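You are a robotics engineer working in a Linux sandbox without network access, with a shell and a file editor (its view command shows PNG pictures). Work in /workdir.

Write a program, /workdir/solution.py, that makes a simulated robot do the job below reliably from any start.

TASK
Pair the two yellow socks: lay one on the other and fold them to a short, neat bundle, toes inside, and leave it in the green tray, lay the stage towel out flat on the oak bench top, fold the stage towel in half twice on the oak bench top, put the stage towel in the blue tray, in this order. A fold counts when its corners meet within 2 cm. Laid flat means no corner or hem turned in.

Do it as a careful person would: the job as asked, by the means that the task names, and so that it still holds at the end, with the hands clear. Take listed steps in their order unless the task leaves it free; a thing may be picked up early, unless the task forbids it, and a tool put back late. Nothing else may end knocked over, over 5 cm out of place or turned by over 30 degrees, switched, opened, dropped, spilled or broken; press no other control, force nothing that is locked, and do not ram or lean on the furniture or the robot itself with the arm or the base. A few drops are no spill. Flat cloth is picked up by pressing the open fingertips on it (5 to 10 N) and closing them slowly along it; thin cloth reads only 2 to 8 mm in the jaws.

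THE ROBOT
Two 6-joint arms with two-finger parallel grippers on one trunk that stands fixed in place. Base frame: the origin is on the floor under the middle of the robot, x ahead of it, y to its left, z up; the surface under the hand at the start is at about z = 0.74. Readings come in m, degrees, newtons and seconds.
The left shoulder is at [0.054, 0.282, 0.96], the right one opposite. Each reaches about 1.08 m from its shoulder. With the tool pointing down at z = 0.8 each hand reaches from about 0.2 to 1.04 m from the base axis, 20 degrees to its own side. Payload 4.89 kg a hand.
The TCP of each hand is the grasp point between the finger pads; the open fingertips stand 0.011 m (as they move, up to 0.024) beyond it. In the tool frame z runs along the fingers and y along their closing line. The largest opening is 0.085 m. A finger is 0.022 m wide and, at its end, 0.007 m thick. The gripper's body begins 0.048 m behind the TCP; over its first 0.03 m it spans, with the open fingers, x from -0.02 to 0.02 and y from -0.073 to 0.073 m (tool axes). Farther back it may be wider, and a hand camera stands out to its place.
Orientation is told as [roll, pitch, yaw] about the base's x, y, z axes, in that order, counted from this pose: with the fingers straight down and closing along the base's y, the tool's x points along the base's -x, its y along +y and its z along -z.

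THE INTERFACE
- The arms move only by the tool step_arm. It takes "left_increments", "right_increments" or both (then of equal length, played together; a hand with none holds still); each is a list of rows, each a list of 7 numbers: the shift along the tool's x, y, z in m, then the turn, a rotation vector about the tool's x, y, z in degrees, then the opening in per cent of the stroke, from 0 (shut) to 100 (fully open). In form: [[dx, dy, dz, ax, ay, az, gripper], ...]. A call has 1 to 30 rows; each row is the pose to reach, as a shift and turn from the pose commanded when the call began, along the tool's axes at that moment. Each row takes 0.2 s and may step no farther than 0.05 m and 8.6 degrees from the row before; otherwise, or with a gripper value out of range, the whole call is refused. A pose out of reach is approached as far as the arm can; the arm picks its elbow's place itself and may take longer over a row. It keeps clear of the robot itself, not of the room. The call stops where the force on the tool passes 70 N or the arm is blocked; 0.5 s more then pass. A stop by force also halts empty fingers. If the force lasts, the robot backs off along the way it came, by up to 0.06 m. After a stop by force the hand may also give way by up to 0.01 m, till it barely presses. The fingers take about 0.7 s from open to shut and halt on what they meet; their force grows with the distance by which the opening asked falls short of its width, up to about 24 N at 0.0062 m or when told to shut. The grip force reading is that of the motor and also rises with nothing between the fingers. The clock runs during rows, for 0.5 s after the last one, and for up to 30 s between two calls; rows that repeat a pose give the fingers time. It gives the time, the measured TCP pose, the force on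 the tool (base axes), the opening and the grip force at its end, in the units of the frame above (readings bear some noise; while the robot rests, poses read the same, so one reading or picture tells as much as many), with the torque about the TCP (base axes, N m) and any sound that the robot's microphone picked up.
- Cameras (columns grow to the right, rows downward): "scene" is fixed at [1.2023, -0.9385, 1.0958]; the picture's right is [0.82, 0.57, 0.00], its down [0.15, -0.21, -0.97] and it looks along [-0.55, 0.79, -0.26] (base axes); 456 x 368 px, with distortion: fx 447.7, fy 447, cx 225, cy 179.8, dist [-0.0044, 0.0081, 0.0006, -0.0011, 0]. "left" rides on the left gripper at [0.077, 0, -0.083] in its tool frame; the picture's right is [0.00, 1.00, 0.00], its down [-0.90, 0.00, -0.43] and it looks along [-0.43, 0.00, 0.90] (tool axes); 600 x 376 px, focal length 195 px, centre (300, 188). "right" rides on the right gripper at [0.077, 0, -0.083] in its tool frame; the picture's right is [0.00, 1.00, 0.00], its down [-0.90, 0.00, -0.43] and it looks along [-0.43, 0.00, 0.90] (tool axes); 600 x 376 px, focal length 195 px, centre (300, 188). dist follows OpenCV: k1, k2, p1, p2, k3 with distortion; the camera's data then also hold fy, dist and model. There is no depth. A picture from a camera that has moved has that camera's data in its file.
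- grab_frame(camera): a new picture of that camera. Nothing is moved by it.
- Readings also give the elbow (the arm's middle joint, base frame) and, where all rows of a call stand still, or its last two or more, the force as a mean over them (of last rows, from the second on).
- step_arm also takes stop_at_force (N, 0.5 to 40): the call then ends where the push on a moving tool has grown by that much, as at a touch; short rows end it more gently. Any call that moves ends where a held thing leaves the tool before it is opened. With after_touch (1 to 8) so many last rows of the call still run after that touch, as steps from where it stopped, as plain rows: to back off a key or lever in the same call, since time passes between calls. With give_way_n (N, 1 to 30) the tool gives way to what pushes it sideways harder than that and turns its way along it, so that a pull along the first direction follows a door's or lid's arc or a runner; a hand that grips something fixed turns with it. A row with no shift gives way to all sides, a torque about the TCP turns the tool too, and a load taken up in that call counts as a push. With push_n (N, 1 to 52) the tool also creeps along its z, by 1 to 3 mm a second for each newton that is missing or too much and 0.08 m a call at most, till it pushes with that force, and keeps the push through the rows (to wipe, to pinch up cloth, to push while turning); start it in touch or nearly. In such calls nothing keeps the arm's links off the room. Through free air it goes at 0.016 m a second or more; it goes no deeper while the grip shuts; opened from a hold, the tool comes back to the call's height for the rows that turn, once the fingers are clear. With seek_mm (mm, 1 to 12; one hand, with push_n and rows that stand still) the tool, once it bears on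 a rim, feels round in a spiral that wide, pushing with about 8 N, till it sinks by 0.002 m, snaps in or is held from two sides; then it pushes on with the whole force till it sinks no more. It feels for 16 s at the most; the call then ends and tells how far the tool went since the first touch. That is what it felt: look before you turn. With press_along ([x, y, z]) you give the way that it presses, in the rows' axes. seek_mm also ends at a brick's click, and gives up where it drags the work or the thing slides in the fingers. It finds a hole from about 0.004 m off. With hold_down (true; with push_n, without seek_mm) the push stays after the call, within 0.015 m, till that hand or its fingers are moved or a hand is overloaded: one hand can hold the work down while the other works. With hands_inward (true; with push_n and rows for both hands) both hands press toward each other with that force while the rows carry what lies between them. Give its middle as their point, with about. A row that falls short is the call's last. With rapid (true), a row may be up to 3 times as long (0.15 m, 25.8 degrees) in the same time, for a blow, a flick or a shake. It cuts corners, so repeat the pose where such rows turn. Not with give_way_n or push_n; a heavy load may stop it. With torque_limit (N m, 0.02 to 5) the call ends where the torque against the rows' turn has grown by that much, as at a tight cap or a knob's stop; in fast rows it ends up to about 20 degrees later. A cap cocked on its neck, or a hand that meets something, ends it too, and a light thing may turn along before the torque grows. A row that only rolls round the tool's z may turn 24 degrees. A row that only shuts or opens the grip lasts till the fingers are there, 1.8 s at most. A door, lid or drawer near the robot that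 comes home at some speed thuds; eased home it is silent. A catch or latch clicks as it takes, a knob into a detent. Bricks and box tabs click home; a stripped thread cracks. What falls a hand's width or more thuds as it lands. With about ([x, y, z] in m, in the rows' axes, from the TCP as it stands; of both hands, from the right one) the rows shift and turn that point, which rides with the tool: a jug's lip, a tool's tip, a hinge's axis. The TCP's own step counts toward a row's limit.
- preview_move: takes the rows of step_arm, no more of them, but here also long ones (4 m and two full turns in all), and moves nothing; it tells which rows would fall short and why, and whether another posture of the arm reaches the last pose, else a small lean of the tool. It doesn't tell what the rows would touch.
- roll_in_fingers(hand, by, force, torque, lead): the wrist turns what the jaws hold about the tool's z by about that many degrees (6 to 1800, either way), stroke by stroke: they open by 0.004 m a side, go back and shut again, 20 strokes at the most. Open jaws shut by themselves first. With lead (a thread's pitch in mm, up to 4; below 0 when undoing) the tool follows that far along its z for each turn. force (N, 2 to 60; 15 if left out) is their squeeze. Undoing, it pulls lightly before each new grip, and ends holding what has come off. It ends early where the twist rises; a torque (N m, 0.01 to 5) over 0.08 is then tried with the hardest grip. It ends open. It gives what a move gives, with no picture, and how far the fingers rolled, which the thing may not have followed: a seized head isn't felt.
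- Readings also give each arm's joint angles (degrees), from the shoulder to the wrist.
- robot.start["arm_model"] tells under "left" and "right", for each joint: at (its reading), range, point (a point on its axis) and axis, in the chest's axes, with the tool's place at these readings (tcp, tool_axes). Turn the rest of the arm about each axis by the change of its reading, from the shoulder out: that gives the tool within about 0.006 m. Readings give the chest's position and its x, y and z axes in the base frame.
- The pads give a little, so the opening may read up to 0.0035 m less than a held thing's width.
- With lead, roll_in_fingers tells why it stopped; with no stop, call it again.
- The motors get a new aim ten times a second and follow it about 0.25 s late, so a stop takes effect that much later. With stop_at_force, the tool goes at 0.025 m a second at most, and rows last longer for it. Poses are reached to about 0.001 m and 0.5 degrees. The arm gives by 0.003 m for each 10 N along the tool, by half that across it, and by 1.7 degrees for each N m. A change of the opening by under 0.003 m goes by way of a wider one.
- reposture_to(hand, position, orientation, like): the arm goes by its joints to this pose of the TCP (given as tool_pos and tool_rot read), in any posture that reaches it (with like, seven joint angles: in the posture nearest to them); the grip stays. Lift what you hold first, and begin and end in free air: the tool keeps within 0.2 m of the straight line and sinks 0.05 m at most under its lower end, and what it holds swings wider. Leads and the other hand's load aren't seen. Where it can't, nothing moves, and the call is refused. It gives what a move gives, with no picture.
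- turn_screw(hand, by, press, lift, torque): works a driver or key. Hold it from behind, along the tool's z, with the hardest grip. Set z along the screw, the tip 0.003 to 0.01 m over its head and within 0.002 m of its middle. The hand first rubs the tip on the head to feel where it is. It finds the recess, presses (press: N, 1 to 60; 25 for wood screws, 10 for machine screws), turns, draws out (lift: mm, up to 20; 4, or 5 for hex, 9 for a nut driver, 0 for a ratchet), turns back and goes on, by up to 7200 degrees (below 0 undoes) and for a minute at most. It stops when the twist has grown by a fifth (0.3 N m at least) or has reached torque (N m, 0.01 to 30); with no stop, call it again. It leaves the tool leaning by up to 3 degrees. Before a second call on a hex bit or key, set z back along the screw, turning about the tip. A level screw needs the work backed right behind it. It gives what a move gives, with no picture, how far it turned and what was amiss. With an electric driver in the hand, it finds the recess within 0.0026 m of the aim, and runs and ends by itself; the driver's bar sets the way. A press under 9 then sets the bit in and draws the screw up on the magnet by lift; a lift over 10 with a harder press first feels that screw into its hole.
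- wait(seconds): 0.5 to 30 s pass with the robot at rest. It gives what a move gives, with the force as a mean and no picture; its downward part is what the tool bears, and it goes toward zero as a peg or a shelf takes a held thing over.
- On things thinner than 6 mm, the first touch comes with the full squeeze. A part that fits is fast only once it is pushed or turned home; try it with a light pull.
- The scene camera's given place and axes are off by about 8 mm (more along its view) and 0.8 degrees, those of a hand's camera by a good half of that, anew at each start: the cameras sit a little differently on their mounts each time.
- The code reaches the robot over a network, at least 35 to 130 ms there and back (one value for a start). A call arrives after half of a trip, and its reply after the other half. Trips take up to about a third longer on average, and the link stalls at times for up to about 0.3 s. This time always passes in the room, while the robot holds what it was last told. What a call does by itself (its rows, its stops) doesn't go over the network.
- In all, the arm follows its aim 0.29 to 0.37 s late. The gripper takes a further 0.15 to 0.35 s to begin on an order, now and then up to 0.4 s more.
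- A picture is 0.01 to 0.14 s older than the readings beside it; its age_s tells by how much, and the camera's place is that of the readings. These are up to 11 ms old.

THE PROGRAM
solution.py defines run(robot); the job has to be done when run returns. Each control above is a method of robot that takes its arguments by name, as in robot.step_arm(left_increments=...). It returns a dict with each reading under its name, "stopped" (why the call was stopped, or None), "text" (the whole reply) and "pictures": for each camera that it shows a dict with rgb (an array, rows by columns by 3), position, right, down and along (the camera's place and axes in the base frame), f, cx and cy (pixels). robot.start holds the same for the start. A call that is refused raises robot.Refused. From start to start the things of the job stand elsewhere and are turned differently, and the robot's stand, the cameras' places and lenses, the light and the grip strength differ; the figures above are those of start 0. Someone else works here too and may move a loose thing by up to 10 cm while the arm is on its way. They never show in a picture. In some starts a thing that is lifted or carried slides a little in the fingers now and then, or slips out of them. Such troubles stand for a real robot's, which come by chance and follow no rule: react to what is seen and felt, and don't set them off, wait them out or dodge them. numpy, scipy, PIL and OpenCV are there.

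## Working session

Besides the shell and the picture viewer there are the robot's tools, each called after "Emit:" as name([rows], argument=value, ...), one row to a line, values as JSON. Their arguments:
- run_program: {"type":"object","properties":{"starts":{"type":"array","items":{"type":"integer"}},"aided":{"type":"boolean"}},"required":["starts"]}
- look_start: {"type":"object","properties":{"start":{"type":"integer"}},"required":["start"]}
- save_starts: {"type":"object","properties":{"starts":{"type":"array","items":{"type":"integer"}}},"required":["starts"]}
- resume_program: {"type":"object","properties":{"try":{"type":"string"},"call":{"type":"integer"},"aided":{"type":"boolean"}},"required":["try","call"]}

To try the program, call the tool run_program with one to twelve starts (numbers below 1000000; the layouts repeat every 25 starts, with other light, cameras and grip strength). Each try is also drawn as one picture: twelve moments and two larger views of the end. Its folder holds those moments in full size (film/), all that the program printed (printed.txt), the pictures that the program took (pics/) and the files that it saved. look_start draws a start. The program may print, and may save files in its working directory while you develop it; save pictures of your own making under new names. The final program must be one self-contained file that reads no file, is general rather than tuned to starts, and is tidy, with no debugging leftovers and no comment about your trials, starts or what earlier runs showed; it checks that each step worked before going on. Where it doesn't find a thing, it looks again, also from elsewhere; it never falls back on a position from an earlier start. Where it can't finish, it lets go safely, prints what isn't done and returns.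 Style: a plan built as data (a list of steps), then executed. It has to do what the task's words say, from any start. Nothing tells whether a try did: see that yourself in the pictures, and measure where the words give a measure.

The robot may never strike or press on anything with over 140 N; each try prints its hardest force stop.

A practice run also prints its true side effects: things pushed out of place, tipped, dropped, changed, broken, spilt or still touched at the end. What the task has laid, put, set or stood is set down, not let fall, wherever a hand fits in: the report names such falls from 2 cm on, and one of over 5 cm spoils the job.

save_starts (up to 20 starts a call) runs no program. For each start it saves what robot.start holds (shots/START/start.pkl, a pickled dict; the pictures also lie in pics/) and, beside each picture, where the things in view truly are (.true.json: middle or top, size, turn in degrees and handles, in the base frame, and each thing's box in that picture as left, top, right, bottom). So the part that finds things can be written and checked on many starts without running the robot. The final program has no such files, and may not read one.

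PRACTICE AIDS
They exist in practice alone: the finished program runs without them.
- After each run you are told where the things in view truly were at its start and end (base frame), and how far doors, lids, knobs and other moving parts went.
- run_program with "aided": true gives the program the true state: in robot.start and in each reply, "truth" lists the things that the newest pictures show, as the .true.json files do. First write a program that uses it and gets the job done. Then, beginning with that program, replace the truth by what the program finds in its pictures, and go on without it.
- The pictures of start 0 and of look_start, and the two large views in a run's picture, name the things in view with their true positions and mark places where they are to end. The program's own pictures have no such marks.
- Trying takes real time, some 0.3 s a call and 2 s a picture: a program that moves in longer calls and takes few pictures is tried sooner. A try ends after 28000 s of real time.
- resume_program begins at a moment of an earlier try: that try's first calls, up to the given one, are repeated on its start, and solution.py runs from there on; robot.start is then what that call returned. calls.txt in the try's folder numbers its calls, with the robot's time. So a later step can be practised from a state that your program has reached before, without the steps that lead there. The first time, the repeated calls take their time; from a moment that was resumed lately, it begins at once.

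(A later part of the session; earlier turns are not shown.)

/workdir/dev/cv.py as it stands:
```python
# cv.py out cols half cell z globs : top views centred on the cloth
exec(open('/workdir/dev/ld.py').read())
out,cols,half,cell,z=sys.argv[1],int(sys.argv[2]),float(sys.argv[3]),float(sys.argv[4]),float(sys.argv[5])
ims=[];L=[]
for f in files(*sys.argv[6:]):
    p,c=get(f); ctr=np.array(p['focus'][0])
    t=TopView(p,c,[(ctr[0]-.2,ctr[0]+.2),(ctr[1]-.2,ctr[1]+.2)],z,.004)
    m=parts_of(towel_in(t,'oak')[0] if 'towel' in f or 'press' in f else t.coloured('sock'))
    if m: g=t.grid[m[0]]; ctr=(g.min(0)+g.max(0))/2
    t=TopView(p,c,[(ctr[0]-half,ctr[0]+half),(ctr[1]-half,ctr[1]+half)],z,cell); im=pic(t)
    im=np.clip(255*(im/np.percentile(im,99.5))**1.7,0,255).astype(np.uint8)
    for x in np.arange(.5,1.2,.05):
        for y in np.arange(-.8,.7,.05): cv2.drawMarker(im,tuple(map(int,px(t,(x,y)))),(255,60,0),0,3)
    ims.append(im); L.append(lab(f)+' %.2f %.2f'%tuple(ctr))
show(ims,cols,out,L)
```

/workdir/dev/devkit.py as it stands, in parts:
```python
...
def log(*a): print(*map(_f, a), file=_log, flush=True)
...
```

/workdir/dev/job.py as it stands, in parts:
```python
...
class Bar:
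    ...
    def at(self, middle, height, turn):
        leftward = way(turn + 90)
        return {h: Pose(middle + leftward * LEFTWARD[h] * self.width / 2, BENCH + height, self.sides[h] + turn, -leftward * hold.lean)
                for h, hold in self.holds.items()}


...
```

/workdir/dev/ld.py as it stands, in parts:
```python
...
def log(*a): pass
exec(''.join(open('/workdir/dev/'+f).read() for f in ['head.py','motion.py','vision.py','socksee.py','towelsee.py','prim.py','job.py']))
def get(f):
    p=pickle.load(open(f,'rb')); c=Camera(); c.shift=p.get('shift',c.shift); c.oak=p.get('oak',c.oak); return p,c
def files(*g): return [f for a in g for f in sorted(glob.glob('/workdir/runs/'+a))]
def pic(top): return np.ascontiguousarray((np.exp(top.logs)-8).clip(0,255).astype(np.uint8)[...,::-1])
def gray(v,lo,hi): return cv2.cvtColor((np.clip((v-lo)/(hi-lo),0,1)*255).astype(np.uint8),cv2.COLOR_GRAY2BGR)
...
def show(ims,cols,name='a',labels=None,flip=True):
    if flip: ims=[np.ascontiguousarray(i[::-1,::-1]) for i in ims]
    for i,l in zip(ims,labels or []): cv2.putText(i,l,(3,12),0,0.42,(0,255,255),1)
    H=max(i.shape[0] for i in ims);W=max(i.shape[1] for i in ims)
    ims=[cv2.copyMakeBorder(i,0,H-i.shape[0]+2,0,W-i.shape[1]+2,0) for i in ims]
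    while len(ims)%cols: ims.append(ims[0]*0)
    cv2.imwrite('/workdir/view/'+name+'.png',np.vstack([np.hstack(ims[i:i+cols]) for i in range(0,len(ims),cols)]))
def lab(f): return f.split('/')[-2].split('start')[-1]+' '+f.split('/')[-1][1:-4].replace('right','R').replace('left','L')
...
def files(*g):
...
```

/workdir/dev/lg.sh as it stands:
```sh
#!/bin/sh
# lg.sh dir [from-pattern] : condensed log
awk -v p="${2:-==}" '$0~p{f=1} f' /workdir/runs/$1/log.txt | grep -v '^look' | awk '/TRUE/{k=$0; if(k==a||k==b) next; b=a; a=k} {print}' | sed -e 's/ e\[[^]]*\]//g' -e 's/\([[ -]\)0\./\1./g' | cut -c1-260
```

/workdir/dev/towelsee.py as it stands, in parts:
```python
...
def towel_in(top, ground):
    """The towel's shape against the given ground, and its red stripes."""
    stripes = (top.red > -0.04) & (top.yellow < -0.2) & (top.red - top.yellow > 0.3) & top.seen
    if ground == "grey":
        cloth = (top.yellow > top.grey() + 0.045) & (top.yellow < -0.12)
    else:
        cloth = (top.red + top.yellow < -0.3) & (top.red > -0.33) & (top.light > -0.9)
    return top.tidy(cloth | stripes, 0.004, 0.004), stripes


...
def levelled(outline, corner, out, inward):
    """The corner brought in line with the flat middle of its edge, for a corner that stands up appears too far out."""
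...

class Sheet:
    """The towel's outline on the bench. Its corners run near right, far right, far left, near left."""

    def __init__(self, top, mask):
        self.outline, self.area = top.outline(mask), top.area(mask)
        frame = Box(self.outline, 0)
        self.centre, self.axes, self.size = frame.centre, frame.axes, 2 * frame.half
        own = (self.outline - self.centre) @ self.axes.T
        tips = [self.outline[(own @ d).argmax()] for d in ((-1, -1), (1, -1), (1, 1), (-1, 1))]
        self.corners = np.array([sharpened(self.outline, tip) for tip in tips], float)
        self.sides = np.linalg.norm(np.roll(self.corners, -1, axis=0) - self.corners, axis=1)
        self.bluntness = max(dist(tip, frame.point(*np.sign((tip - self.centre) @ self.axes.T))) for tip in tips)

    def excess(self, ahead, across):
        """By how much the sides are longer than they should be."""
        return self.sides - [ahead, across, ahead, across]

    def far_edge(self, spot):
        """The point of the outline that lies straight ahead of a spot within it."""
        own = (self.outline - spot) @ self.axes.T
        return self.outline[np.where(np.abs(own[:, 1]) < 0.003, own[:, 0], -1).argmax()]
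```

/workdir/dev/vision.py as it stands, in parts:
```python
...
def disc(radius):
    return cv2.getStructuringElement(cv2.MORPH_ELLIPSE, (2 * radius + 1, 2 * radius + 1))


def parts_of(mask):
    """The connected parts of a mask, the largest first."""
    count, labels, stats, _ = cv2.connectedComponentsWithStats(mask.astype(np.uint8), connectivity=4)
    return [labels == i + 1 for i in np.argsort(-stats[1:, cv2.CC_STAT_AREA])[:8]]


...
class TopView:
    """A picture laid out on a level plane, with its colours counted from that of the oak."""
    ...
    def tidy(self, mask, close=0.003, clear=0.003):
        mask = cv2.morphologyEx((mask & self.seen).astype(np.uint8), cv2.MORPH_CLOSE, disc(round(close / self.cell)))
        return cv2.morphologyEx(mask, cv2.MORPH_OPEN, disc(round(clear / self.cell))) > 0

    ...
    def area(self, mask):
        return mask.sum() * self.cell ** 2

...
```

View /workdir/view/a.png

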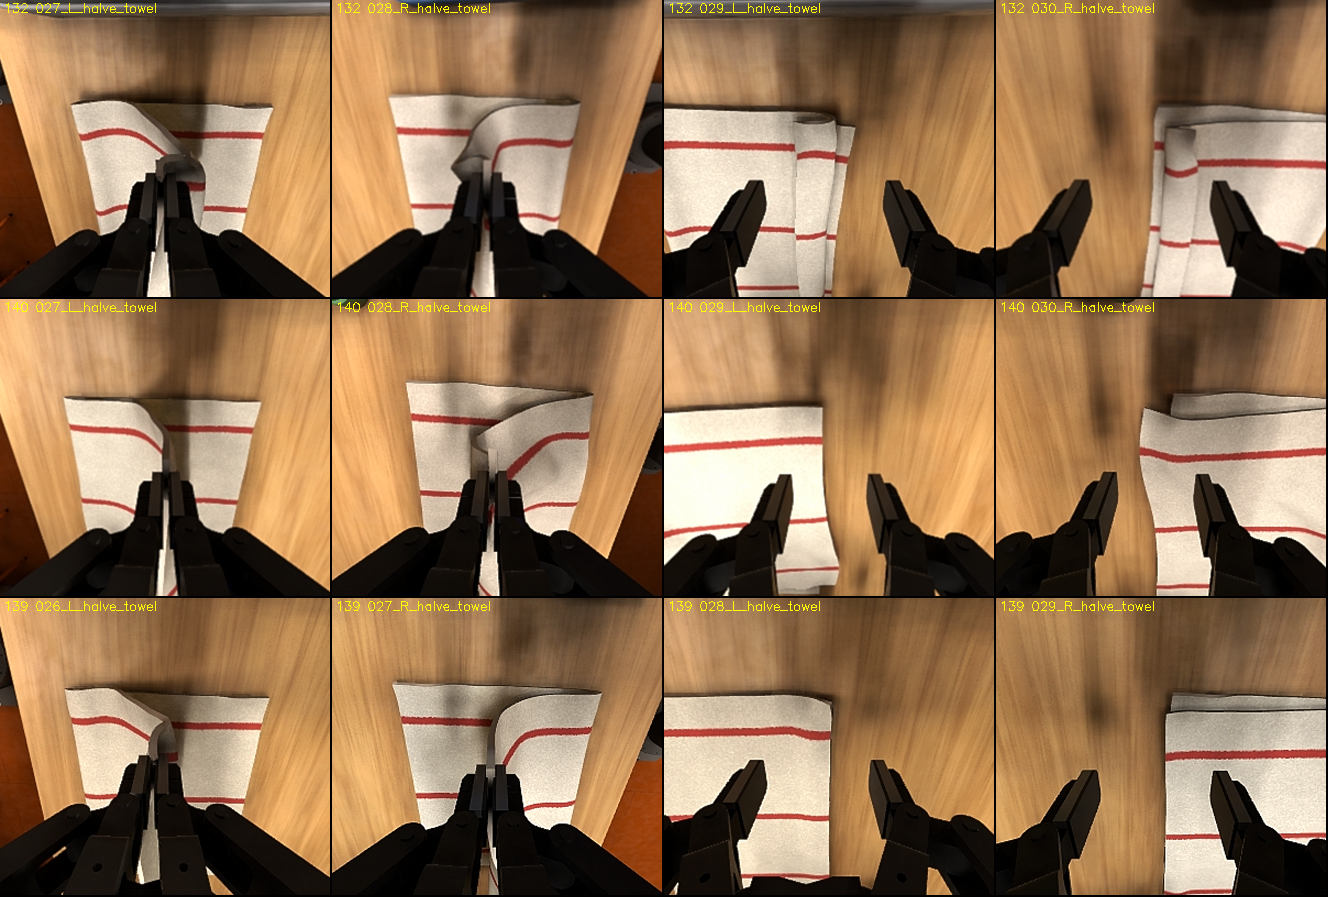

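```bash
cd /workdir/dev; cat > t13.py <<'E'
import glob,re,ast,sys,numpy as np
def true(l):
    m=re.search(r'(\[\[.*\]\])',l); return np.array(ast.literal_eval(m.group(1)))
def hands(l):
    return {h:np.array(ast.literal_eval(re.search(h+r': (\[[^\]]*\])',l).group(1))) for h in 'lr'}
for d in [d for a in sys.argv[1:] for d in sorted(glob.glob('/workdir/runs/'+a))]:
    T=open(d+'/log.txt').read()
    if '== halve_towel' not in T or 'TRUE' not in T: continue
    L=T.split('== halve_towel')[1].split('== ')[0].split('\n')
    try:
        cs=[i for i,l in enumerate(L) if l.startswith('corner')]
        C=[np.array(ast.literal_eval(re.search(r'(\[[^\]]*\])',L[i]).group(1))) for i in cs]
        t0=true([l for l in L[:cs[0]] if 'TRUE' in l][-1]); t1=true([l for l in L[:cs[5]] if 'TRUE' in l][-1])
        t2=true([l for l in L if 'TRUE released' in l][0])
        held=[i for i,l in enumerate(L) if 'TRUE held' in l][0]
        H=hands([l for l in L[:held] if l.startswith('[')][-1])
        P=[l for l in L if 'push_n' in l][0]; S=hands(P)
        g=re.findall(r'gap ([\d.]+)',[l for l in L[:held] if l.startswith('[')][-1])
        tabs=ast.literal_eval([l for l in L if l.startswith('tabs')][-1][5:])
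        out=d[-12:]
        for h,n,f,k in (('l',3,2,0),('r',0,1,1)):
            out+=' | %s g%s nerr%+3.0f bite%3.0f est%3.0f ferr%+3.0f z%.0f far-hand%3.0f over%+3.0f bot%3.0f'%(h,g[k],(C[k][0]-t0[n,0])*1e3,(S[h][0]-t0[n,0])*1e3,tabs[['left','right'][k]]*1e3,(C[4+k][0]-t1[f,0])*1e3,(t1[f,2]-.74)*1e3,(t1[f,0]-H[h][0])*1e3,(t2[f,0]-t1[f,0])*1e3,np.linalg.norm(t1[f,:2]-t2[n,:2])*1e3)
        print(out,'| skew %.0f -> %.0f'%((t0[1,0]-t0[2,0])*1e3,(t1[1,0]-t1[2,0])*1e3))
    except Exception as e: print(d[-12:],'--',repr(e)[:50])
E
python3 t13.py '029_*' '030_*' '031_*'
```

```text
030_start112 | l g2.6 nerr +0 bite 18 est 18 ferr -2 z9 far-hand 20 over +0 bot216 | r g2.2 nerr -1 bite 17 est 19 ferr +1 z9 far-hand 18 over +0 bot216 | skew 13 -> -3
030_start113 | l g2.5 nerr +0 bite 19 est 35 ferr +0 z9 far-hand 33 over -4 bot214 | r g2.6 nerr +0 bite 18 est 14 ferr +3 z15 far-hand 13 over +2 bot211 | skew 18 -> 31
030_start115 | l g3.5 nerr +0 bite 18 est 34 ferr -1 z6 far-hand 35 over +0 bot217 | r g2.7 nerr +0 bite 19 est 18 ferr +4 z13 far-hand 14 over +0 bot213 | skew -11 -> -2
030_start116 | l g3.2 nerr +0 bite 18 est 32 ferr -3 z3 far-hand 34 over +0 bot217 | r g2.6 nerr -1 bite 18 est 14 ferr +2 z12 far-hand 13 over +2 bot214 | skew -6 -> 7
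030_start118 | l g3.1 nerr +2 bite 21 est 33 ferr +1 z3 far-hand 30 over +0 bot213 | r g2.9 nerr +3 bite 21 est 17 ferr +4 z12 far-hand 15 over +1 bot208 | skew 9 -> 25
030_start120 | l g3.8 nerr +1 bite 20 est 31 ferr +1 z3 far-hand 30 over+29 bot192 | r g5.1 nerr +1 bite 20 est 28 ferr +5 z12 far-hand 23 over +9 bot198 | skew 4 -> 3
030_start121 | l g3.4 nerr +1 bite 19 est 32 ferr +0 z3 far-hand 32 over +2 bot209 | r g3.7 nerr +1 bite 20 est 31 ferr +4 z12 far-hand 27 over +1 bot204 | skew -3 -> -6
030_start123 | l g7.2 nerr -1 bite 18 est 24 ferr -3 z3 far-hand 26 over -1 bot217 | r g2.6 nerr +2 bite 20 est 14 ferr +4 z12 far-hand 11 over +1 bot212 | skew 13 -> 12
031_start124 | l g3.2 nerr +2 bite 20 est 33 ferr +0 z7 far-hand 33 over +0 bot212 | r g4.1 nerr +1 bite 19 est 32 ferr +2 z15 far-hand 31 over +1 bot199 | skew 3 -> 3
031_start128 | l g3.3 nerr +1 bite 19 est 33 ferr -1 z8 far-hand 34 over -9 bot216 | r g2.9 nerr +2 bite 21 est 18 ferr +4 z13 far-hand 15 over +0 bot210 | skew 0 -> 8
031_start131 | l g3.4 nerr +1 bite 20 est 32 ferr -1 z6 far-hand 32 over -2 bot210 | r g2.6 nerr +0 bite 18 est 12 ferr +2 z11 far-hand 12 over +0 bot211 | skew -3 -> 16
031_start132 | l g3.8 nerr +0 bite 19 est 38 ferr +0 z8 far-hand 38 over+17 bot184 | r g3.5 nerr +3 bite 21 est 31 ferr +5 z11 far-hand 27 over -1 bot199 | skew -1 -> -3
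031_start133 | l g3.4 nerr +0 bite 20 est 30 ferr +2 z4 far-hand 27 over +4 bot207 | r g2.6 nerr +2 bite 19 est 18 ferr +2 z9 far-hand 19 over +0 bot206 | skew 16 -> 26
031_start138 | l g3.8 nerr +1 bite 20 est 31 ferr -1 z3 far-hand 32 over -3 bot213 | r g2.5 nerr +2 bite 20 est 12 ferr +7 z17 far-hand  7 over +2 bot204 | skew 5 -> 17
031_start139 | l g3.5 nerr +0 bite 19 est 31 ferr -2 z7 far-hand 33 over +0 bot213 | r g2.3 nerr +0 bite 18 est 17 ferr +2 z11 far-hand 16 over +0 bot211 | skew 6 -> 15
031_start140 | l g2.7 nerr -7 bite 12 est 14 ferr -1 z3 far-hand 16 over +3 bot216 | r g3.3 nerr +3 bite 21 est 12 ferr +8 z11 far-hand  4 over+26 bot197 | skew 0 -> -11
031_start142 | l g2.6 nerr -2 bite 16 est 16 ferr -1 z9 far-hand 16 over -7 bot214 | r g2.3 nerr +0 bite 18 est 17 ferr +3 z10 far-hand 16 over +0 bot212 | skew 14 -> 9
031_start144 | l g2.9 nerr +1 bite 20 est 30 ferr +2 z3 far-hand 26 over -3 bot212 | r g2.5 nerr +2 bite 20 est 16 ferr +5 z15 far-hand 15 over -1 bot201 | skew 19 -> 33
031_start147 | l g3.1 nerr +1 bite 20 est 33 ferr +1 z8 far-hand 31 over -5 bot214 | r g2.9 nerr +1 bite 19 est 19 ferr +2 z7 far-hand 19 over +1 bot214 | skew 4 -> 18
```

```bash
cd /workdir/dev; ./lg.sh 031_start129 '== spread_towel' | cut -c1-240| head -40; for d in ../runs/03[01]_*; do echo -n "${d##*/} "; awk '/== spread_towel/{f=1} /== halve/{f=0} f' $d/log.txt | grep '^\[' | tail -3 | head -2 | grep -o 'gap [0-9.]*' | tr '\n' ' '; awk '/== spread_towel/{f=1} /== halve/{f=0} f' $d/log.txt | grep '^sheet' | tail -1 | cut -c1-200; done
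```

```text
== spread_towel
[107.9 +4] n5   l: [.845, .323, 1.06] s180 l[.0, .0] F[-.2, .8, .2] gap .0 r: [.55, -.466, 1.05] s180 l[.0, .0] F[-.2, -.1, .1] gap .0
   TRUE  [.808, .353, .767] [[.641, .26, .754], [.916, .244, .748], [.929, .396, .772], [.729, .421, .75]] top .826 sides [.275, .153, .202, .183]
find heap [.835, .323] .42 area .05 cut .0
corners [[[.912, .249], .765, -1, 120.0], [[.638, .255], .657, 1, 72.0]]
shift [.79, .327] [.079, .035]
[112.1 +8] n8   l: [.788, .336, .787] s186 l[.0, .0] F[.0, .3, -.1] gap 74.7 r: [.55, -.466, 1.05] s180 l[.0, .0] F[.3, .6, .0] gap .0
[114.5 +12] n8 {'stop_at_force': 5.0} stopped in row 8 (left hand): the force on the tool changed by as much as was asked; the commanded pose now lies on the row's line, as far along as the tool got l: [.788, .336, .75] s186 l[.0, .0] F[.0,
[117.9 +20] n8   l: [.791, .335, .761] s186 l[-.0, .0] F[.3, -.3, .4] gap 10.5
[122.7 +24] n17   l: [.87, .37, .88] s186 l[-.0, .0] F[.0, -1.0, -.1] gap 59.8
[124.7 +4] n6   l: [.845, .323, 1.06] s180 l[.0, .0] F[.3, -.3, .7] gap .1 r: [.55, -.466, 1.05] s180 l[.0, .0] F[.6, -.5, -.3] gap .0
   TRUE  [.865, .384, .763] [[.705, .264, .754], [.99, .261, .747], [.975, .484, .76], [.776, .44, .749]] top .813 sides [.285, .224, .204, .19]
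find heap [.835, .323] .42 area .055 cut .0
corners [[[.984, .261], .837, -1, 108.0], [[.7, .261], .827, 1, 72.0], [[.986, .475], .741, -1, 120.0]]
grip right .011 [7.553, 3.83] [.028, .04, 6] 0
grip left .026 [.304, -10.642] [.028, .037, 3] 0
[130.4 +10] n14   l: [.971, .272, .87] s108 l[4.0, -11.0] F[.1, -.1, .4] gap 36.8 r: [.55, -.466, 1.05] s72 l[.0, .0] F[.1, -.1, -.1] gap .0
[135.0 +5] n19   l: [.971, .272, .87] s108 l[4.0, -11.0] F[-.4, -.3, -.6] gap 36.8 r: [.712, .272, .87] s72 l[10.0, 6.0] F[-.6, .5, .0] gap 40.1
confirm .023 .011
[136.9 +5] n5   l: [.971, .272, .75] s108 l[.0, -11.0] F[-.3, .2, .3] gap 36.8 r: [.712, .272, .75] s72 l[8.0, 4.0] F[-1.0, -.5, .1] gap 40.1
[139.9 +11] n11 {'push_n': 7.0}  l: [.958, .268, .75] s108 l[.0, -11.0] F[-.6, .2, 7.6] gap 5.3 r: [.725, .268, .75] s72 l[9.0, 5.0] F[-1.9, .4, 7.3] gap 4.9
[141.1 +6] n2   l: [.958, .268, .762] s108 l[.0, -11.0] F[-.4, -.1, .0] gap 4.9 r: [.725, .268, .762] s72 l[9.0, 5.0] F[-.1, .1, -.1] gap 4.1
[146.4 +26] n23   l: [.5, .084, 1.2] s180 l[.0, .0] F[-.4, -1.4, -.4] gap 4.5 r: [.5, -.162, 1.2] s180 l[.0, .0] F[-.1, -.1, -.3] gap 3.8
[152.8 +26] n28   l: [1.003, .084, .744] s180 l[20.0, -4.0] F[-.2, -.5, 2.3] gap 4.5 r: [1.003, -.162, .744] s180 l[14.0, 2.0] F[-.1, .9, .5] gap 3.8
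[155.6 +10] n10   l: [1.003, .124, .814] s180 l[20.0, -4.0] F[-.9, -.3, .3] gap 18.6 r: [1.003, -.202, .814] s180 l[14.0, 2.0] F[-1.1, -.7, -.7] gap 18.1
[160.5 +17] n16   l: [.55, .374, 1.05] s180 l[.0, .0] F[.3, -1.1, .5] gap 4.4 r: [.786, -.037, 1.08] s270 l[.0, .0] F[.6, .0, -.3] gap .0
TROUBLE lay the towel out flat cloth has clung to the fingers
VERDICT lay the towel out flat None
[165.5 +18] n21   l: [.85, -.046, .76] s180 l[1.0, -.0] F[-1.0, -.4, .0] gap 4.4 r: [.55, -.466, 1.05] s180 l[.0, .0] F[-.9, -.2, .7] gap .0
[168.9 +10] n7   l: [.85, -.046, .86] s180 l[3.0, -2.0] F[-.3, -.2, .8] gap 30.4 r: [.55, -.466, 1.05] s180 l[.0, .0] F[-.2, .3, .2] gap 30.0
== spread_towel
[174.1 +5] n14   l: [.55, .374, 1.05] s180 l[.0, .0] F[.4, .5, .1] gap .0 r: [.81, -.096, 1.06] s180 l[.0, .0] F[.1, .5, .6] gap .2
   TRUE  [.629, -.043, .724] [[.536, -.132, .673], [.823, -.089, .755], [.876, -.019, .743], [.522, .032, .59]] top .77 sides [.29, .088, .358, .165]
find towel [.8, -.096] .42 area .029 cut .179
[176.0 +3] n5   l: [.55, .374, 1.05] s180 l[.0, .0] F[.3, -.1, -.3] gap .0 r: [.706, -.049, 1.14] s180 l[.0, .0] F[-.4, -.4, .1] gap .2
find towel [.709, -.049] .5 area .038 cut .0
corners [[[.538, -.137], .771, -1, .0], [[.878, -.023], .727, -1, 144.0]]
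[179.6 +7] n4   l: [.55, .374, 1.05] s180 l[.0, .0] F[-.4, .3, .3] gap .0 r: [.805, -.068, 1.12] s180 l[5.0, 2.0] F[.8, .7, .2] gap .2
find towel [.85, -.046] .48 area .028 cut .18
[181.5 +3] n5   l: [.55, .374, 1.05] s180 l[.0, .0] F[.4, .0, -.3] gap .0 r: [.695, -.055, 1.2] s180 l[.0, .0] F[-.5, 1.0, -.2] gap .2
030_start112 gap 2.8 gap 2.6 gap 17.7 gap 18.4 sheet [[0.576, -0.225], [1.013, -0.221], [1.001, 0.074], [0.582, 0.072]] sides [0.438, 0.296, 0.419, 0.297] size [0.442, 0.298] blunt 0.014 area 0.126
030_start113 gap 2.9 gap 2.6 gap 17.4 gap 18.1 sheet [[0.59, -0.13], [1.035, -0.105], [1.014, 0.19], [0.584, 0.171]] sides [0.446, 0.296, 0.43, 0.301] size [0.447, 0.301] blunt 0.015 area 0.13
030_start114 030_start115 gap 2.9 gap 2.9 gap 18.4 gap 17.7 sheet [[0.582, -0.33], [1.019, -0.348], [1.026, -0.053], [0.59, -0.034]] sides [0.437, 0.296, 0.437, 0.295] size [0.448, 0.298] blunt 0.014 area 0.129
030_start116 gap 2.8 gap 2.7 gap 18.3 gap 18.3 sheet [[0.573, -0.316], [1.011, -0.325], [1.009, -0.028], [0.58, -0.017]] sides [0.439, 0.296, 0.429, 0.299] size [0.445, 0.297] blunt 0.013 area 0.128
030_start117 030_start118 gap 2.7 gap 4.1 gap 17.6 gap 18.2 sheet [[0.595, -0.251], [1.034, -0.239], [1.022, 0.063], [0.589, 0.044]] sides [0.439, 0.302, 0.433, 0.294] size [0.444, 0.302] blunt 0.012 area 0.129
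030_start119 030_start120 gap 2.0 gap 2.7 gap 18.3 gap 18.6 sheet [[0.594, -0.241], [1.03, -0.237], [1.024, 0.059], [0.596, 0.056]] sides [0.436, 0.295, 0.428, 0.297] size [0.441, 0.296] blunt 0.012 area 0.126
030_start121 gap 2.7 gap 2.3 gap 17.6 gap 18.4 sheet [[0.581, -0.207], [1.017, -0.211], [1.014, 0.085], [0.58, 0.09]] sides [0.436, 0.296, 0.434, 0.297] size [0.446, 0.297] blunt 0.012 area 0.129
030_start122 030_start123 gap 2.4 gap 3.0 gap 17.7 gap 17.5 sheet [[0.583, -0.268], [1.023, -0.254], [1.006, 0.041], [0.579, 0.028]] sides [0.44, 0.296, 0.428, 0.296] size [0.445, 0.296] blunt 0.012 area 0.126
031_start124 gap 2.7 gap 3.0 gap 18.1 gap 18.3 sheet [[0.582, -0.178], [1.02, -0.168], [1.012, 0.121], [0.584, 0.121]] sides [0.438, 0.288, 0.428, 0.299] size [0.444, 0.296] blunt 0.015 area 0.125
031_start128 gap 2.7 gap 2.6 gap 18.5 gap 18.0 sheet [[0.583, -0.161], [1.019, -0.166], [1.013, 0.128], [0.594, 0.135]] sides [0.436, 0.294, 0.419, 0.296] size [0.442, 0.298] blunt 0.015 area 0.126
031_start129 gap 0.0 gap 0.3 gap 29.8 gap 30.0 031_start131 gap 2.9 gap 2.9 gap 18.3 gap 18.0 sheet [[0.576, -0.251], [1.012, -0.254], [1.011, 0.042], [0.573, 0.047]] sides [0.436, 0.296, 0.437, 0.299] size [0.444, 0.297] blunt 0.014 area 0.129
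031_start132 gap 2.9 gap 2.9 gap 18.5 gap 17.8 sheet [[0.586, -0.316], [1.02, -0.324], [1.024, -0.028], [0.592, -0.021]] sides [0.434, 0.296, 0.432, 0.295] size [0.442, 0.297] blunt 0.013 area 0.127
031_start133 gap 2.6 gap 2.9 gap 17.8 gap 17.4 sheet [[0.595, -0.149], [1.034, -0.125], [1.016, 0.173], [0.578, 0.152]] sides [0.44, 0.298, 0.438, 0.301] size [0.446, 0.302] blunt 0.011 area 0.131
031_start138 gap 3.0 gap 3.0 gap 17.9 gap 18.2 sheet [[0.597, -0.122], [1.038, -0.117], [1.023, 0.178], [0.595, 0.175]] sides [0.441, 0.295, 0.428, 0.297] size [0.446, 0.299] blunt 0.012 area 0.128
031_start139 gap 2.6 gap 2.4 gap 18.0 gap 17.6 sheet [[0.578, -0.262], [1.013, -0.256], [1.005, 0.04], [0.571, 0.034]] sides [0.434, 0.296, 0.434, 0.296] size [0.445, 0.297] blunt 0.013 area 0.128
031_start140 gap 2.6 gap 2.9 gap 17.6 gap 18.4 sheet [[0.581, -0.331], [1.019, -0.336], [1.023, -0.042], [0.585, -0.031]] sides [0.438, 0.294, 0.438, 0.3] size [0.447, 0.301] blunt 0.011 area 0.129
031_start142 gap 3.9 gap 2.3 gap 18.2 gap 18.6 sheet [[0.578, -0.205], [1.021, -0.184], [1.003, 0.113], [0.579, 0.091]] sides [0.443, 0.297, 0.425, 0.296] size [0.442, 0.305] blunt 0.018 area 0.128
031_start144 gap 4.0 gap 2.4 gap 17.9 gap 18.2 sheet [[0.601, -0.178], [1.041, -0.138], [1.021, 0.151], [0.588, 0.118]] sides [0.442, 0.29, 0.434, 0.296] size [0.447, 0.299] blunt 0.015 area 0.128
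031_start147 gap 2.8 gap 3.0 gap 18.0 gap 18.2 sheet [[0.594, -0.225], [1.025, -0.211], [1.02, 0.081], [0.581, 0.073]] sides [0.431, 0.291, 0.438, 0.298] size [0.444, 0.298] blunt 0.014 area 0.129
```

```bash
cd /workdir/dev; python3 cv.py a 5 .26 .002 .744 '031_start*:spread_towel' '030_start*:spread_towel'
```

```text
(no output)
```

View /workdir/view/a.png

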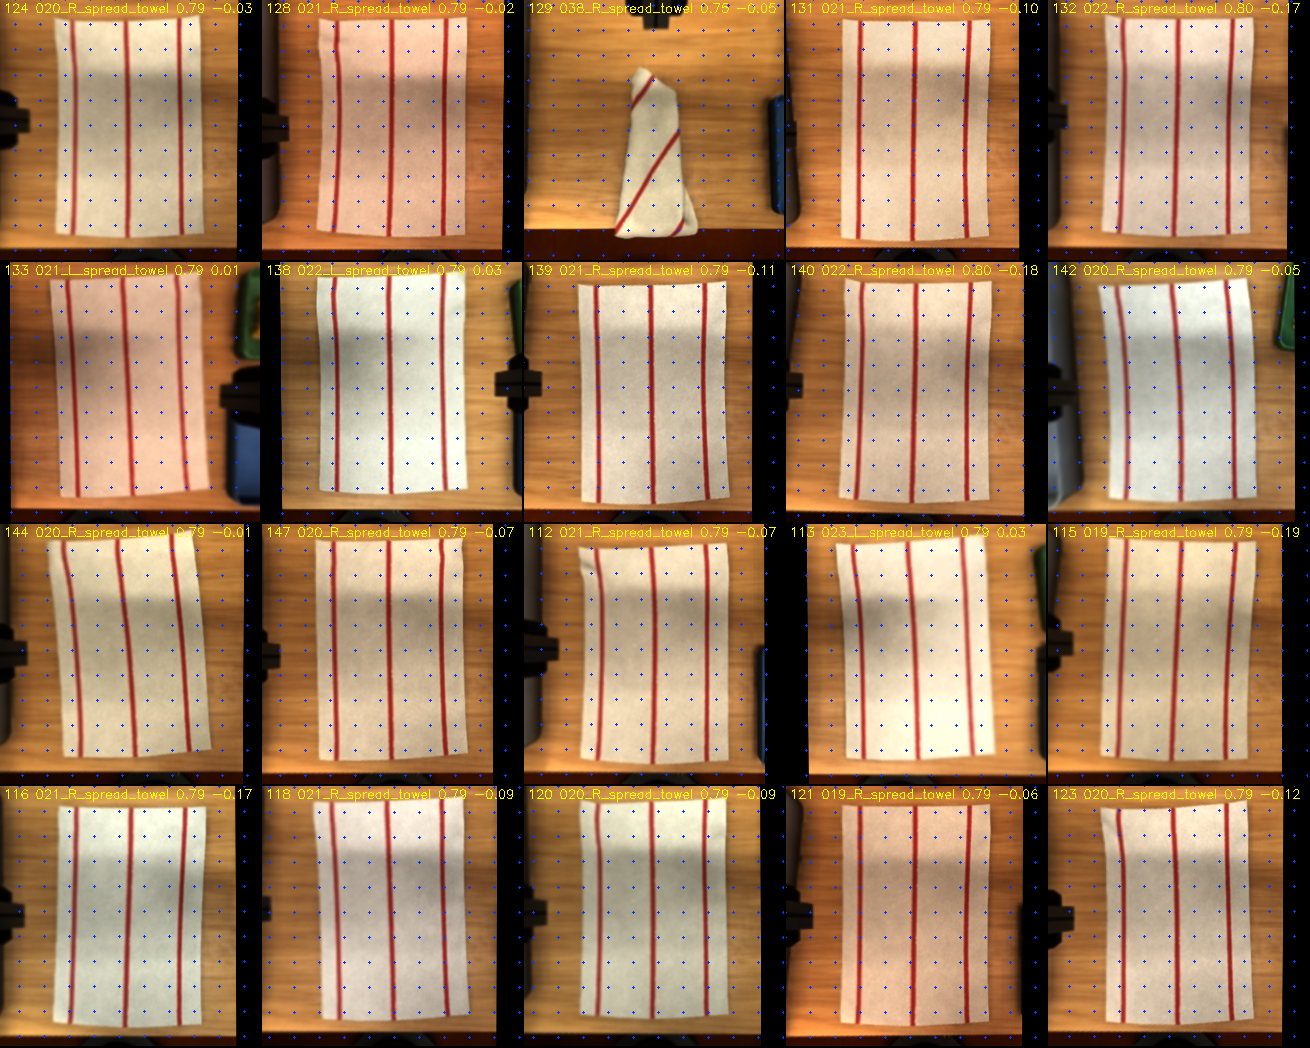

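```bash
cd /workdir/dev; cat > t14.py <<'E'
exec(open('/workdir/dev/ld.py').read())
ims=[];L=[]
for f in files(*sys.argv[1:]):
    p,c=get(f); ctr=np.array(p['focus'][0])
    t=TopView(p,c,[(.53,.9),(ctr[1]-.2,ctr[1]+.2)],.747,.00125)
    m=towel_in(t,'oak')[0]; im=pic(t)
    cs,_=cv2.findContours(m.astype(np.uint8),cv2.RETR_EXTERNAL,cv2.CHAIN_APPROX_NONE); cv2.drawContours(im,cs,-1,(255,0,0),1)
    ims+=[im,gray(t.red,-.4,.1),gray(t.yellow,-.4,.1),gray(t.light,-.5,.6)]; L+=[lab(f),'red','yellow','light']
    print(np.exp(c.oak)-8)
    for x in np.arange(.57,.66,.01): print(round(x,2),[round(float(t.at(v,[[x,ctr[1]]])[0]),2) for v in (t.red,t.yellow,t.light)],pic(t)[int((x-.53)/.00125),160])
show(ims,4,'a',L)
E
python3 t14.py '031_start128:halve_towel' '031_start144:halve_towel' '031_start133:halve_towel'
```

```text
[241.26903 184.20694 124.50154]
0.57 [-0.13, -0.14, 0.18] [174 222 252]
0.58 [-0.09, -0.14, 0.14] [166 211 254]
0.59 [-0.1, -0.17, 0.15] [175 216 254]
0.6 [-0.08, -0.16, 0.14] [171 215 254]
0.61 [-0.07, -0.17, 0.12] [166 207 253]
0.62 [-0.26, -0.37, 0.31] [252 254 254]
0.63 [-0.26, -0.36, 0.31] [252 254 254]
0.64 [-0.26, -0.33, 0.31] [245 254 254]
0.65 [-0.25, -0.32, 0.3] [238 251 254]
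0.66 [-0.23, -0.31, 0.28] [230 246 254]
[164.32367 129.93501  83.24019]
0.57 [-0.05, -0.16, 0.26] [130 171 204]
0.58 [-0.04, -0.15, 0.21] [120 159 194]
0.59 [-0.05, -0.17, 0.2] [122 159 191]
0.6 [-0.04, -0.15, 0.19] [124 162 196]
0.61 [-0.06, -0.18, 0.21] [125 161 191]
0.62 [-0.19, -0.33, 0.46] [192 211 218]
0.63 [-0.19, -0.33, 0.43] [185 202 210]
0.64 [-0.19, -0.33, 0.41] [186 203 210]
0.65 [-0.19, -0.33, 0.39] [178 195 202]
0.66 [-0.19, -0.32, 0.4] [179 196 203]
[199.1995  142.65977  90.69783]
0.57 [-0.05, -0.12, 0.08] [111 154 206]
0.58 [-0.03, -0.13, 0.03] [107 146 197]
0.59 [-0.04, -0.15, 0.05] [111 150 201]
0.6 [-0.05, -0.15, 0.08] [118 158 209]
0.61 [-0.04, -0.14, 0.04] [110 148 198]
0.62 [-0.08, -0.23, 0.08] [115 148 194]
0.63 [-0.12, -0.32, 0.23] [165 183 223]
0.64 [-0.04, -0.31, 0.11] [147 164 215]
0.65 [0.07, -0.31, -0.1] [114 128 194]
0.66 [0.31, -0.3, -0.43] [ 77  89 174]
```

View /workdir/view/a.png

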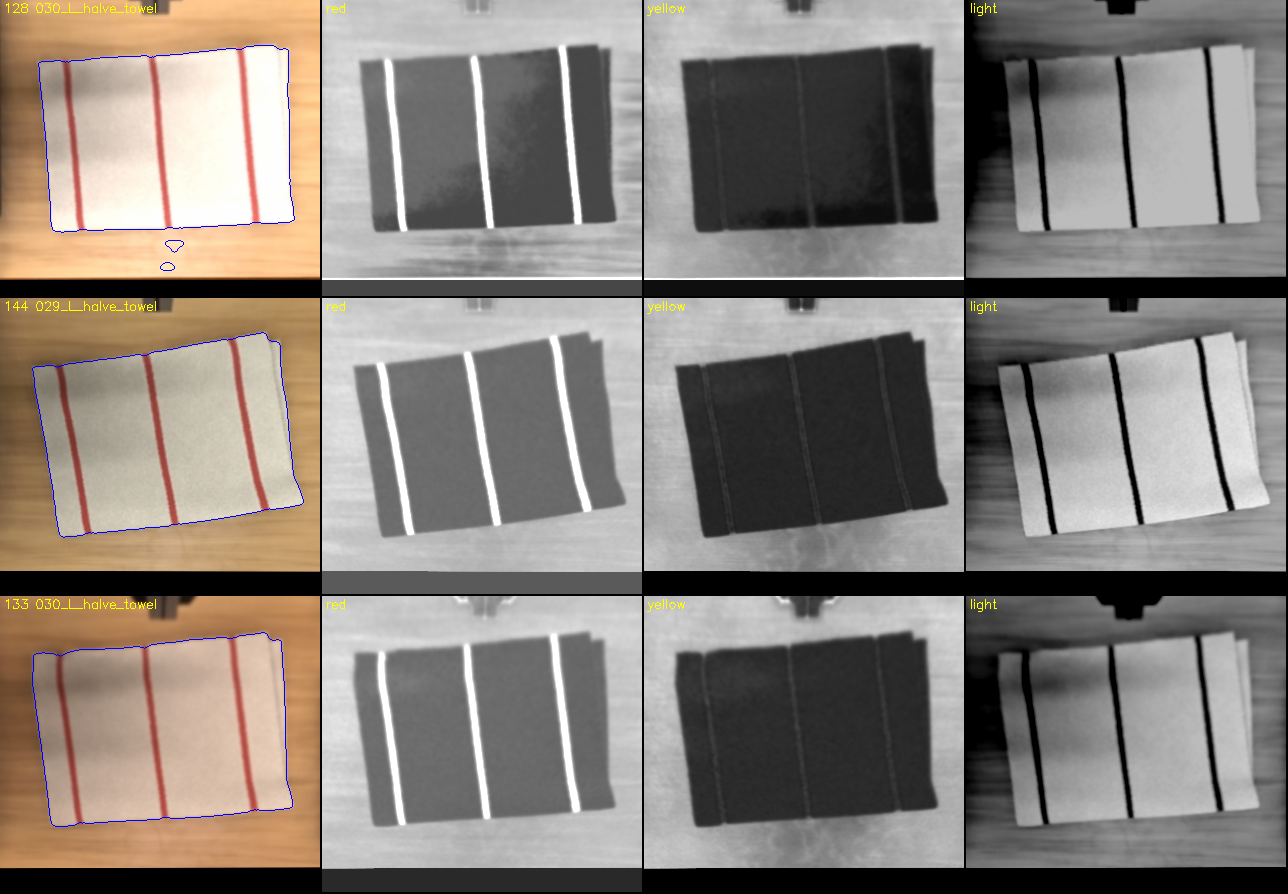

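```bash
cd /workdir/dev; cp job.py old/job_031.py; cp prim.py old/prim_031.py; cp towelsee.py old/towelsee_031.py; python3 - <<'E'
import re
s=open('towelsee.py').read()
s=s.replace('''        cloth = (top.red + top.yellow < -0.3) & (top.red > -0.33) & (top.light > -0.9)
''','''        tint = top.red + top.yellow
        cloth = (tint < -0.3) & (top.red > -0.33) & (top.light > -0.9) & top.seen
        sure = top.tidy(stripes | cloth & (tint < 0.8 * np.median(tint[cloth]) if cloth.any() else 0), 0.004, 0.004)
        cloth &= cv2.dilate(sure.astype(np.uint8), disc(round(0.004 / top.cell))) > 0
''').replace("(tint < 0.8 * np.median(tint[cloth]) if cloth.any() else 0)","(tint < 0.8 * np.median([-0.5, *tint[cloth]]))")
s=re.sub(r'def levelled.*?\n\n\nclass Sheet','class Sheet',s,flags=re.S)
open('towelsee.py','w').write(s)
E
cat > t15.py <<'E'
exec(open('/workdir/dev/ld.py').read())
new=towel_in
exec(open('/workdir/dev/old/towelsee_031.py').read()); old=towel_in
R=[]
for f in files('03[01]_*/v*halve*','03[01]_*/v*quarter*','03[01]_*/v*press*','03[01]_*/v*stow_towel*','03[01]_*:spread_towel'):
    p,c=get(f); ctr=np.array(p['focus'][0])
    t=TopView(p,c,[(.53,1.08),(ctr[1]-.2,ctr[1]+.2)],.747,.002)
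    a,b=parts_of(old(t,'oak')[0]),parts_of(new(t,'oak')[0])
    if not a: continue
    tint=(t.red+t.yellow)[a[0]]
    d=t.area(a[0]^b[0]) if b else 1
    R.append((d,lab(f),np.round(np.percentile(tint,[10,50,90]),2),t.area(a[0]),f))
R.sort(key=lambda r:-r[0])
for r in R[:16]: print(round(r[0]*1e4,1),*r[1:4])
print(len(R),np.percentile([r[2][1] for r in R],[0,5,50,95,100]),np.percentile([r[0]*1e4 for r in R],[50,90,95]))
ims=[];L=[]
for r in R[:12]:
    p,c=get(r[4]); ctr=np.array(p['focus'][0]); t=TopView(p,c,[(.53,1.08),(ctr[1]-.2,ctr[1]+.2)],.747,.002); im=pic(t)
    for fn,col in ((old,(255,0,0)),(new,(0,255,0))):
        m=parts_of(fn(t,'oak')[0])
        if m: cs,_=cv2.findContours(m[0].astype(np.uint8),cv2.RETR_EXTERNAL,cv2.CHAIN_APPROX_NONE); cv2.drawContours(im,cs,-1,col,1)
    ims.append(im); L.append(r[1])
show(ims,6,'a',L)
E
python3 t15.py
```

```text
115.1 139 027_R_halve_towel [-0.51 -0.48 -0.33] 0.022812
114.3 116 027_R_halve_towel [-0.48 -0.46 -0.34] 0.024036
99.5 139 026_L_halve_towel [-0.51 -0.5  -0.32] 0.020052
95.8 121 024_L_halve_towel [-0.51 -0.5  -0.32] 0.019296
92.3 133 026_L_halve_towel [-0.51 -0.5  -0.33] 0.018984
91.0 120 025_L_halve_towel [-0.52 -0.51 -0.34] 0.019336
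78.0 128 031_L_press_first_fold [-0.63 -0.55 -0.32] 0.074752
73.0 113 040_L_quarter_towel [-0.5  -0.47 -0.31] 0.016852
62.4 115 036_L_quarter_towel [-0.51 -0.47 -0.31] 0.01656
59.5 123 037_L_quarter_towel [-0.51 -0.48 -0.31] 0.016579999999999998
58.1 131 024_L_halve_towel [-0.64 -0.6  -0.37] 0.053284
45.1 133 046_R_stow_towel [-0.48 -0.46 -0.32] 0.025987999999999997
43.2 131 032_L_quarter_towel [-0.67 -0.6  -0.35] 0.055392
40.9 133 049_R_stow_towel [-0.5  -0.46 -0.34] 0.02778
35.0 138 047_R_stow_towel [-0.5  -0.46 -0.33] 0.027184
25.0 131 022_L_halve_towel [-0.7  -0.68 -0.42] 0.072964
518 [-0.68 -0.53 -0.49 -0.45 -0.41] [ 0.08   8.44  13.298]
```

View /workdir/view/a.png

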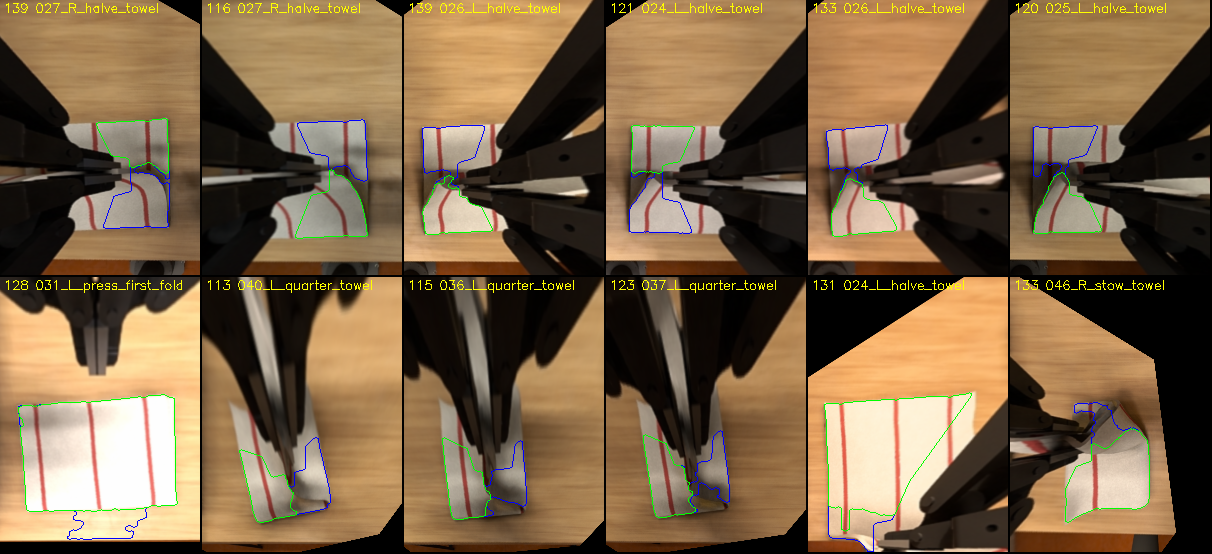

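```bash
cd /workdir/dev; python3 - <<'E'
s=open('towelsee.py').read()
old=s[s.index("        tint = top.red"):s.index("    return top.tidy(cloth | stripes")]
new='''        tint = top.red + top.yellow
        cloth = (tint < -0.3) & (top.red > -0.33) & (top.light > -0.9)
        no_glare = top.tidy(stripes | cloth & ((tint < -0.39) | (top.light < 0)), 0.004, 0.004)
        cloth &= cv2.dilate(no_glare.astype(np.uint8), disc(round(0.004 / top.cell))) > 0
'''
open('towelsee.py','w').write(s.replace(old,new))
E
python3 t15.py
```

```text
57.8 128 031_L_press_first_fold [-0.63 -0.55 -0.32] 0.074752
19.0 128 042_L_quarter_towel [-0.59 -0.5  -0.33] 0.03726
3.4 124 026_R_halve_towel [-0.46 -0.45 -0.32] 0.022591999999999998
2.8 133 052_R_stow_towel [-0.53 -0.47 -0.35] 0.026955999999999997
2.1 142 045_R_stow_towel [-0.49 -0.48 -0.36] 0.024104
1.7 123 045_R_stow_towel [-0.5  -0.49 -0.37] 0.022808
1.1 112 039_R_quarter_towel [-0.47 -0.42 -0.31] 0.027639999999999998
1.1 113 048_R_stow_towel [-0.52 -0.49 -0.37] 0.031908
0.5 118 033_R_quarter_towel [-0.49 -0.48 -0.32] 0.052655999999999994
0.4 139 038_L_quarter_towel [-0.5  -0.46 -0.32] 0.018704
0.4 123 024_R_halve_towel [-0.51 -0.51 -0.32] 0.050116
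0.4 142 023_L_halve_towel [-0.52 -0.51 -0.32] 0.048392
0.4 115 032_L_quarter_towel [-0.52 -0.52 -0.31] 0.036044
0.4 120 024_R_halve_towel [-0.52 -0.51 -0.33] 0.045183999999999995
0.3 124 021_L_halve_towel [-0.53 -0.52 -0.32] 0.06892
0.3 138 023_L_halve_towel [-0.55 -0.53 -0.32] 0.07076
518 [-0.68 -0.53 -0.49 -0.45 -0.41] [0.   0.12 0.24]
```

View /workdir/view/a.png

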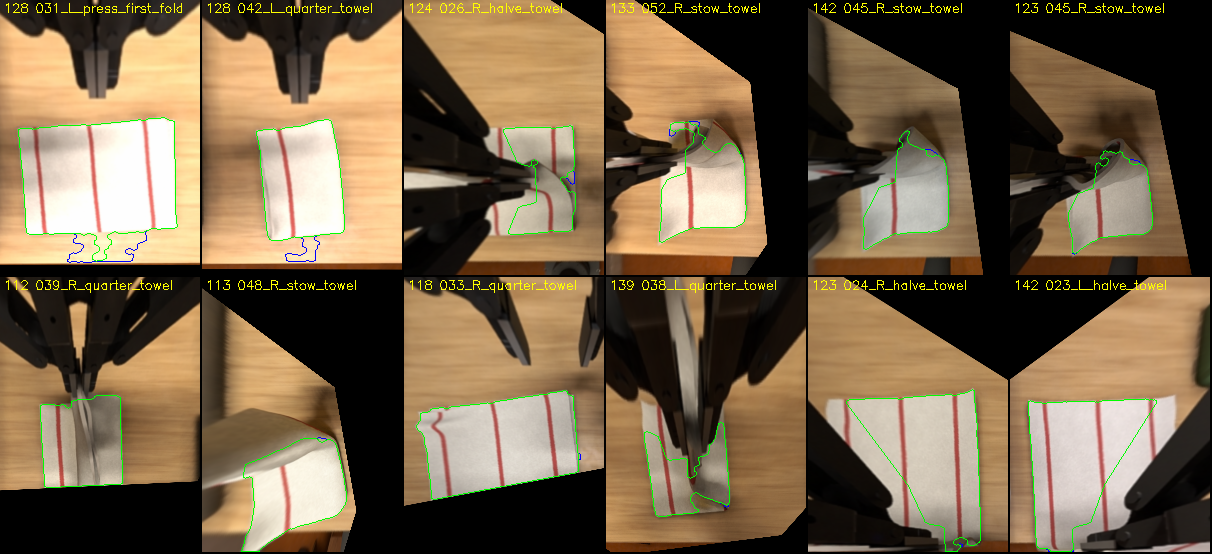

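```bash
cd /workdir/dev; sed -i 's/cloth & ((tint < -0.39) | (top.light < 0))/cloth \& ((tint < -0.39) \& (top.yellow < -0.245) | (top.light < 0))/' towelsee.py; python3 t15.py; cat > t16.py <<'E'
exec(open('/workdir/dev/ld.py').read())
Y=[]
for f in files('0[23]*_*:press_first,halve_towel,spread_towel'):
    p,c=get(f)
    if p.get('focus') is None: continue
    ctr=np.array(p['focus'][0]); t=TopView(p,c,[(.53,1.08),(ctr[1]-.2,ctr[1]+.2)],.747,.004)
    a=parts_of((t.red+t.yellow<-.35)&t.seen&(t.red>-.33)&(t.light>0))
    if a and a[0].sum()>500: Y.append((round(float(np.percentile(t.yellow[a[0]],80)),3),round(float(np.percentile((t.yellow+t.red)[a[0]],80)),3),lab(f)))
print(len(Y),sorted(Y)[-8:],sorted(Y,key=lambda y:y[1])[-5:])
E
python3 t16.py
```

```text
72.6 128 031_L_press_first_fold [-0.63 -0.55 -0.32] 0.074752
19.0 128 042_L_quarter_towel [-0.59 -0.5  -0.33] 0.03726
6.9 142 045_R_stow_towel [-0.49 -0.48 -0.36] 0.024104
3.9 123 045_R_stow_towel [-0.5  -0.49 -0.37] 0.022808
3.6 124 026_R_halve_towel [-0.46 -0.45 -0.32] 0.022591999999999998
3.4 133 052_R_stow_towel [-0.53 -0.47 -0.35] 0.026955999999999997
3.4 121 044_R_stow_towel [-0.49 -0.49 -0.36] 0.024392
1.8 142 023_L_halve_towel [-0.52 -0.51 -0.32] 0.048392
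1.8 133 049_R_stow_towel [-0.5  -0.46 -0.34] 0.02778
1.6 113 048_R_stow_towel [-0.52 -0.49 -0.37] 0.031908
1.6 112 039_R_quarter_towel [-0.47 -0.42 -0.31] 0.027639999999999998
0.9 116 024_L_halve_towel [-0.53 -0.51 -0.33] 0.051656
0.7 124 023_L_halve_towel [-0.52 -0.51 -0.33] 0.045548
0.6 124 038_R_quarter_towel [-0.46 -0.41 -0.31] 0.02664
0.5 118 033_R_quarter_towel [-0.49 -0.48 -0.32] 0.052655999999999994
0.5 120 040_R_quarter_towel [-0.49 -0.46 -0.38] 0.025848
518 [-0.68 -0.53 -0.49 -0.45 -0.41] [0.   0.16 0.32]
128 [(-0.271, -0.47, '121 029_R_press_first_fold'), (-0.271, -0.461, '147 029_R_halve_towel'), (-0.271, -0.459, '147 030_R_press_first_fold'), (-0.27, -0.46, '118 030_R_halve_towel'), (-0.27, -0.452, '29 016_R_halve_towel'), (-0.269, -0.456, '110 026_R_halve_towel'), (-0.268, -0.452, '29 017_R_halve_towel'), (-0.263, -0.454, '144 030_R_press_first_fold')] [(-0.276, -0.453, '111 028_R_halve_towel'), (-0.275, -0.453, '124 030_R_press_first_fold'), (-0.27, -0.452, '29 016_R_halve_towel'), (-0.268, -0.452, '29 017_R_halve_towel'), (-0.275, -0.452, '124 029_R_halve_towel')]
```

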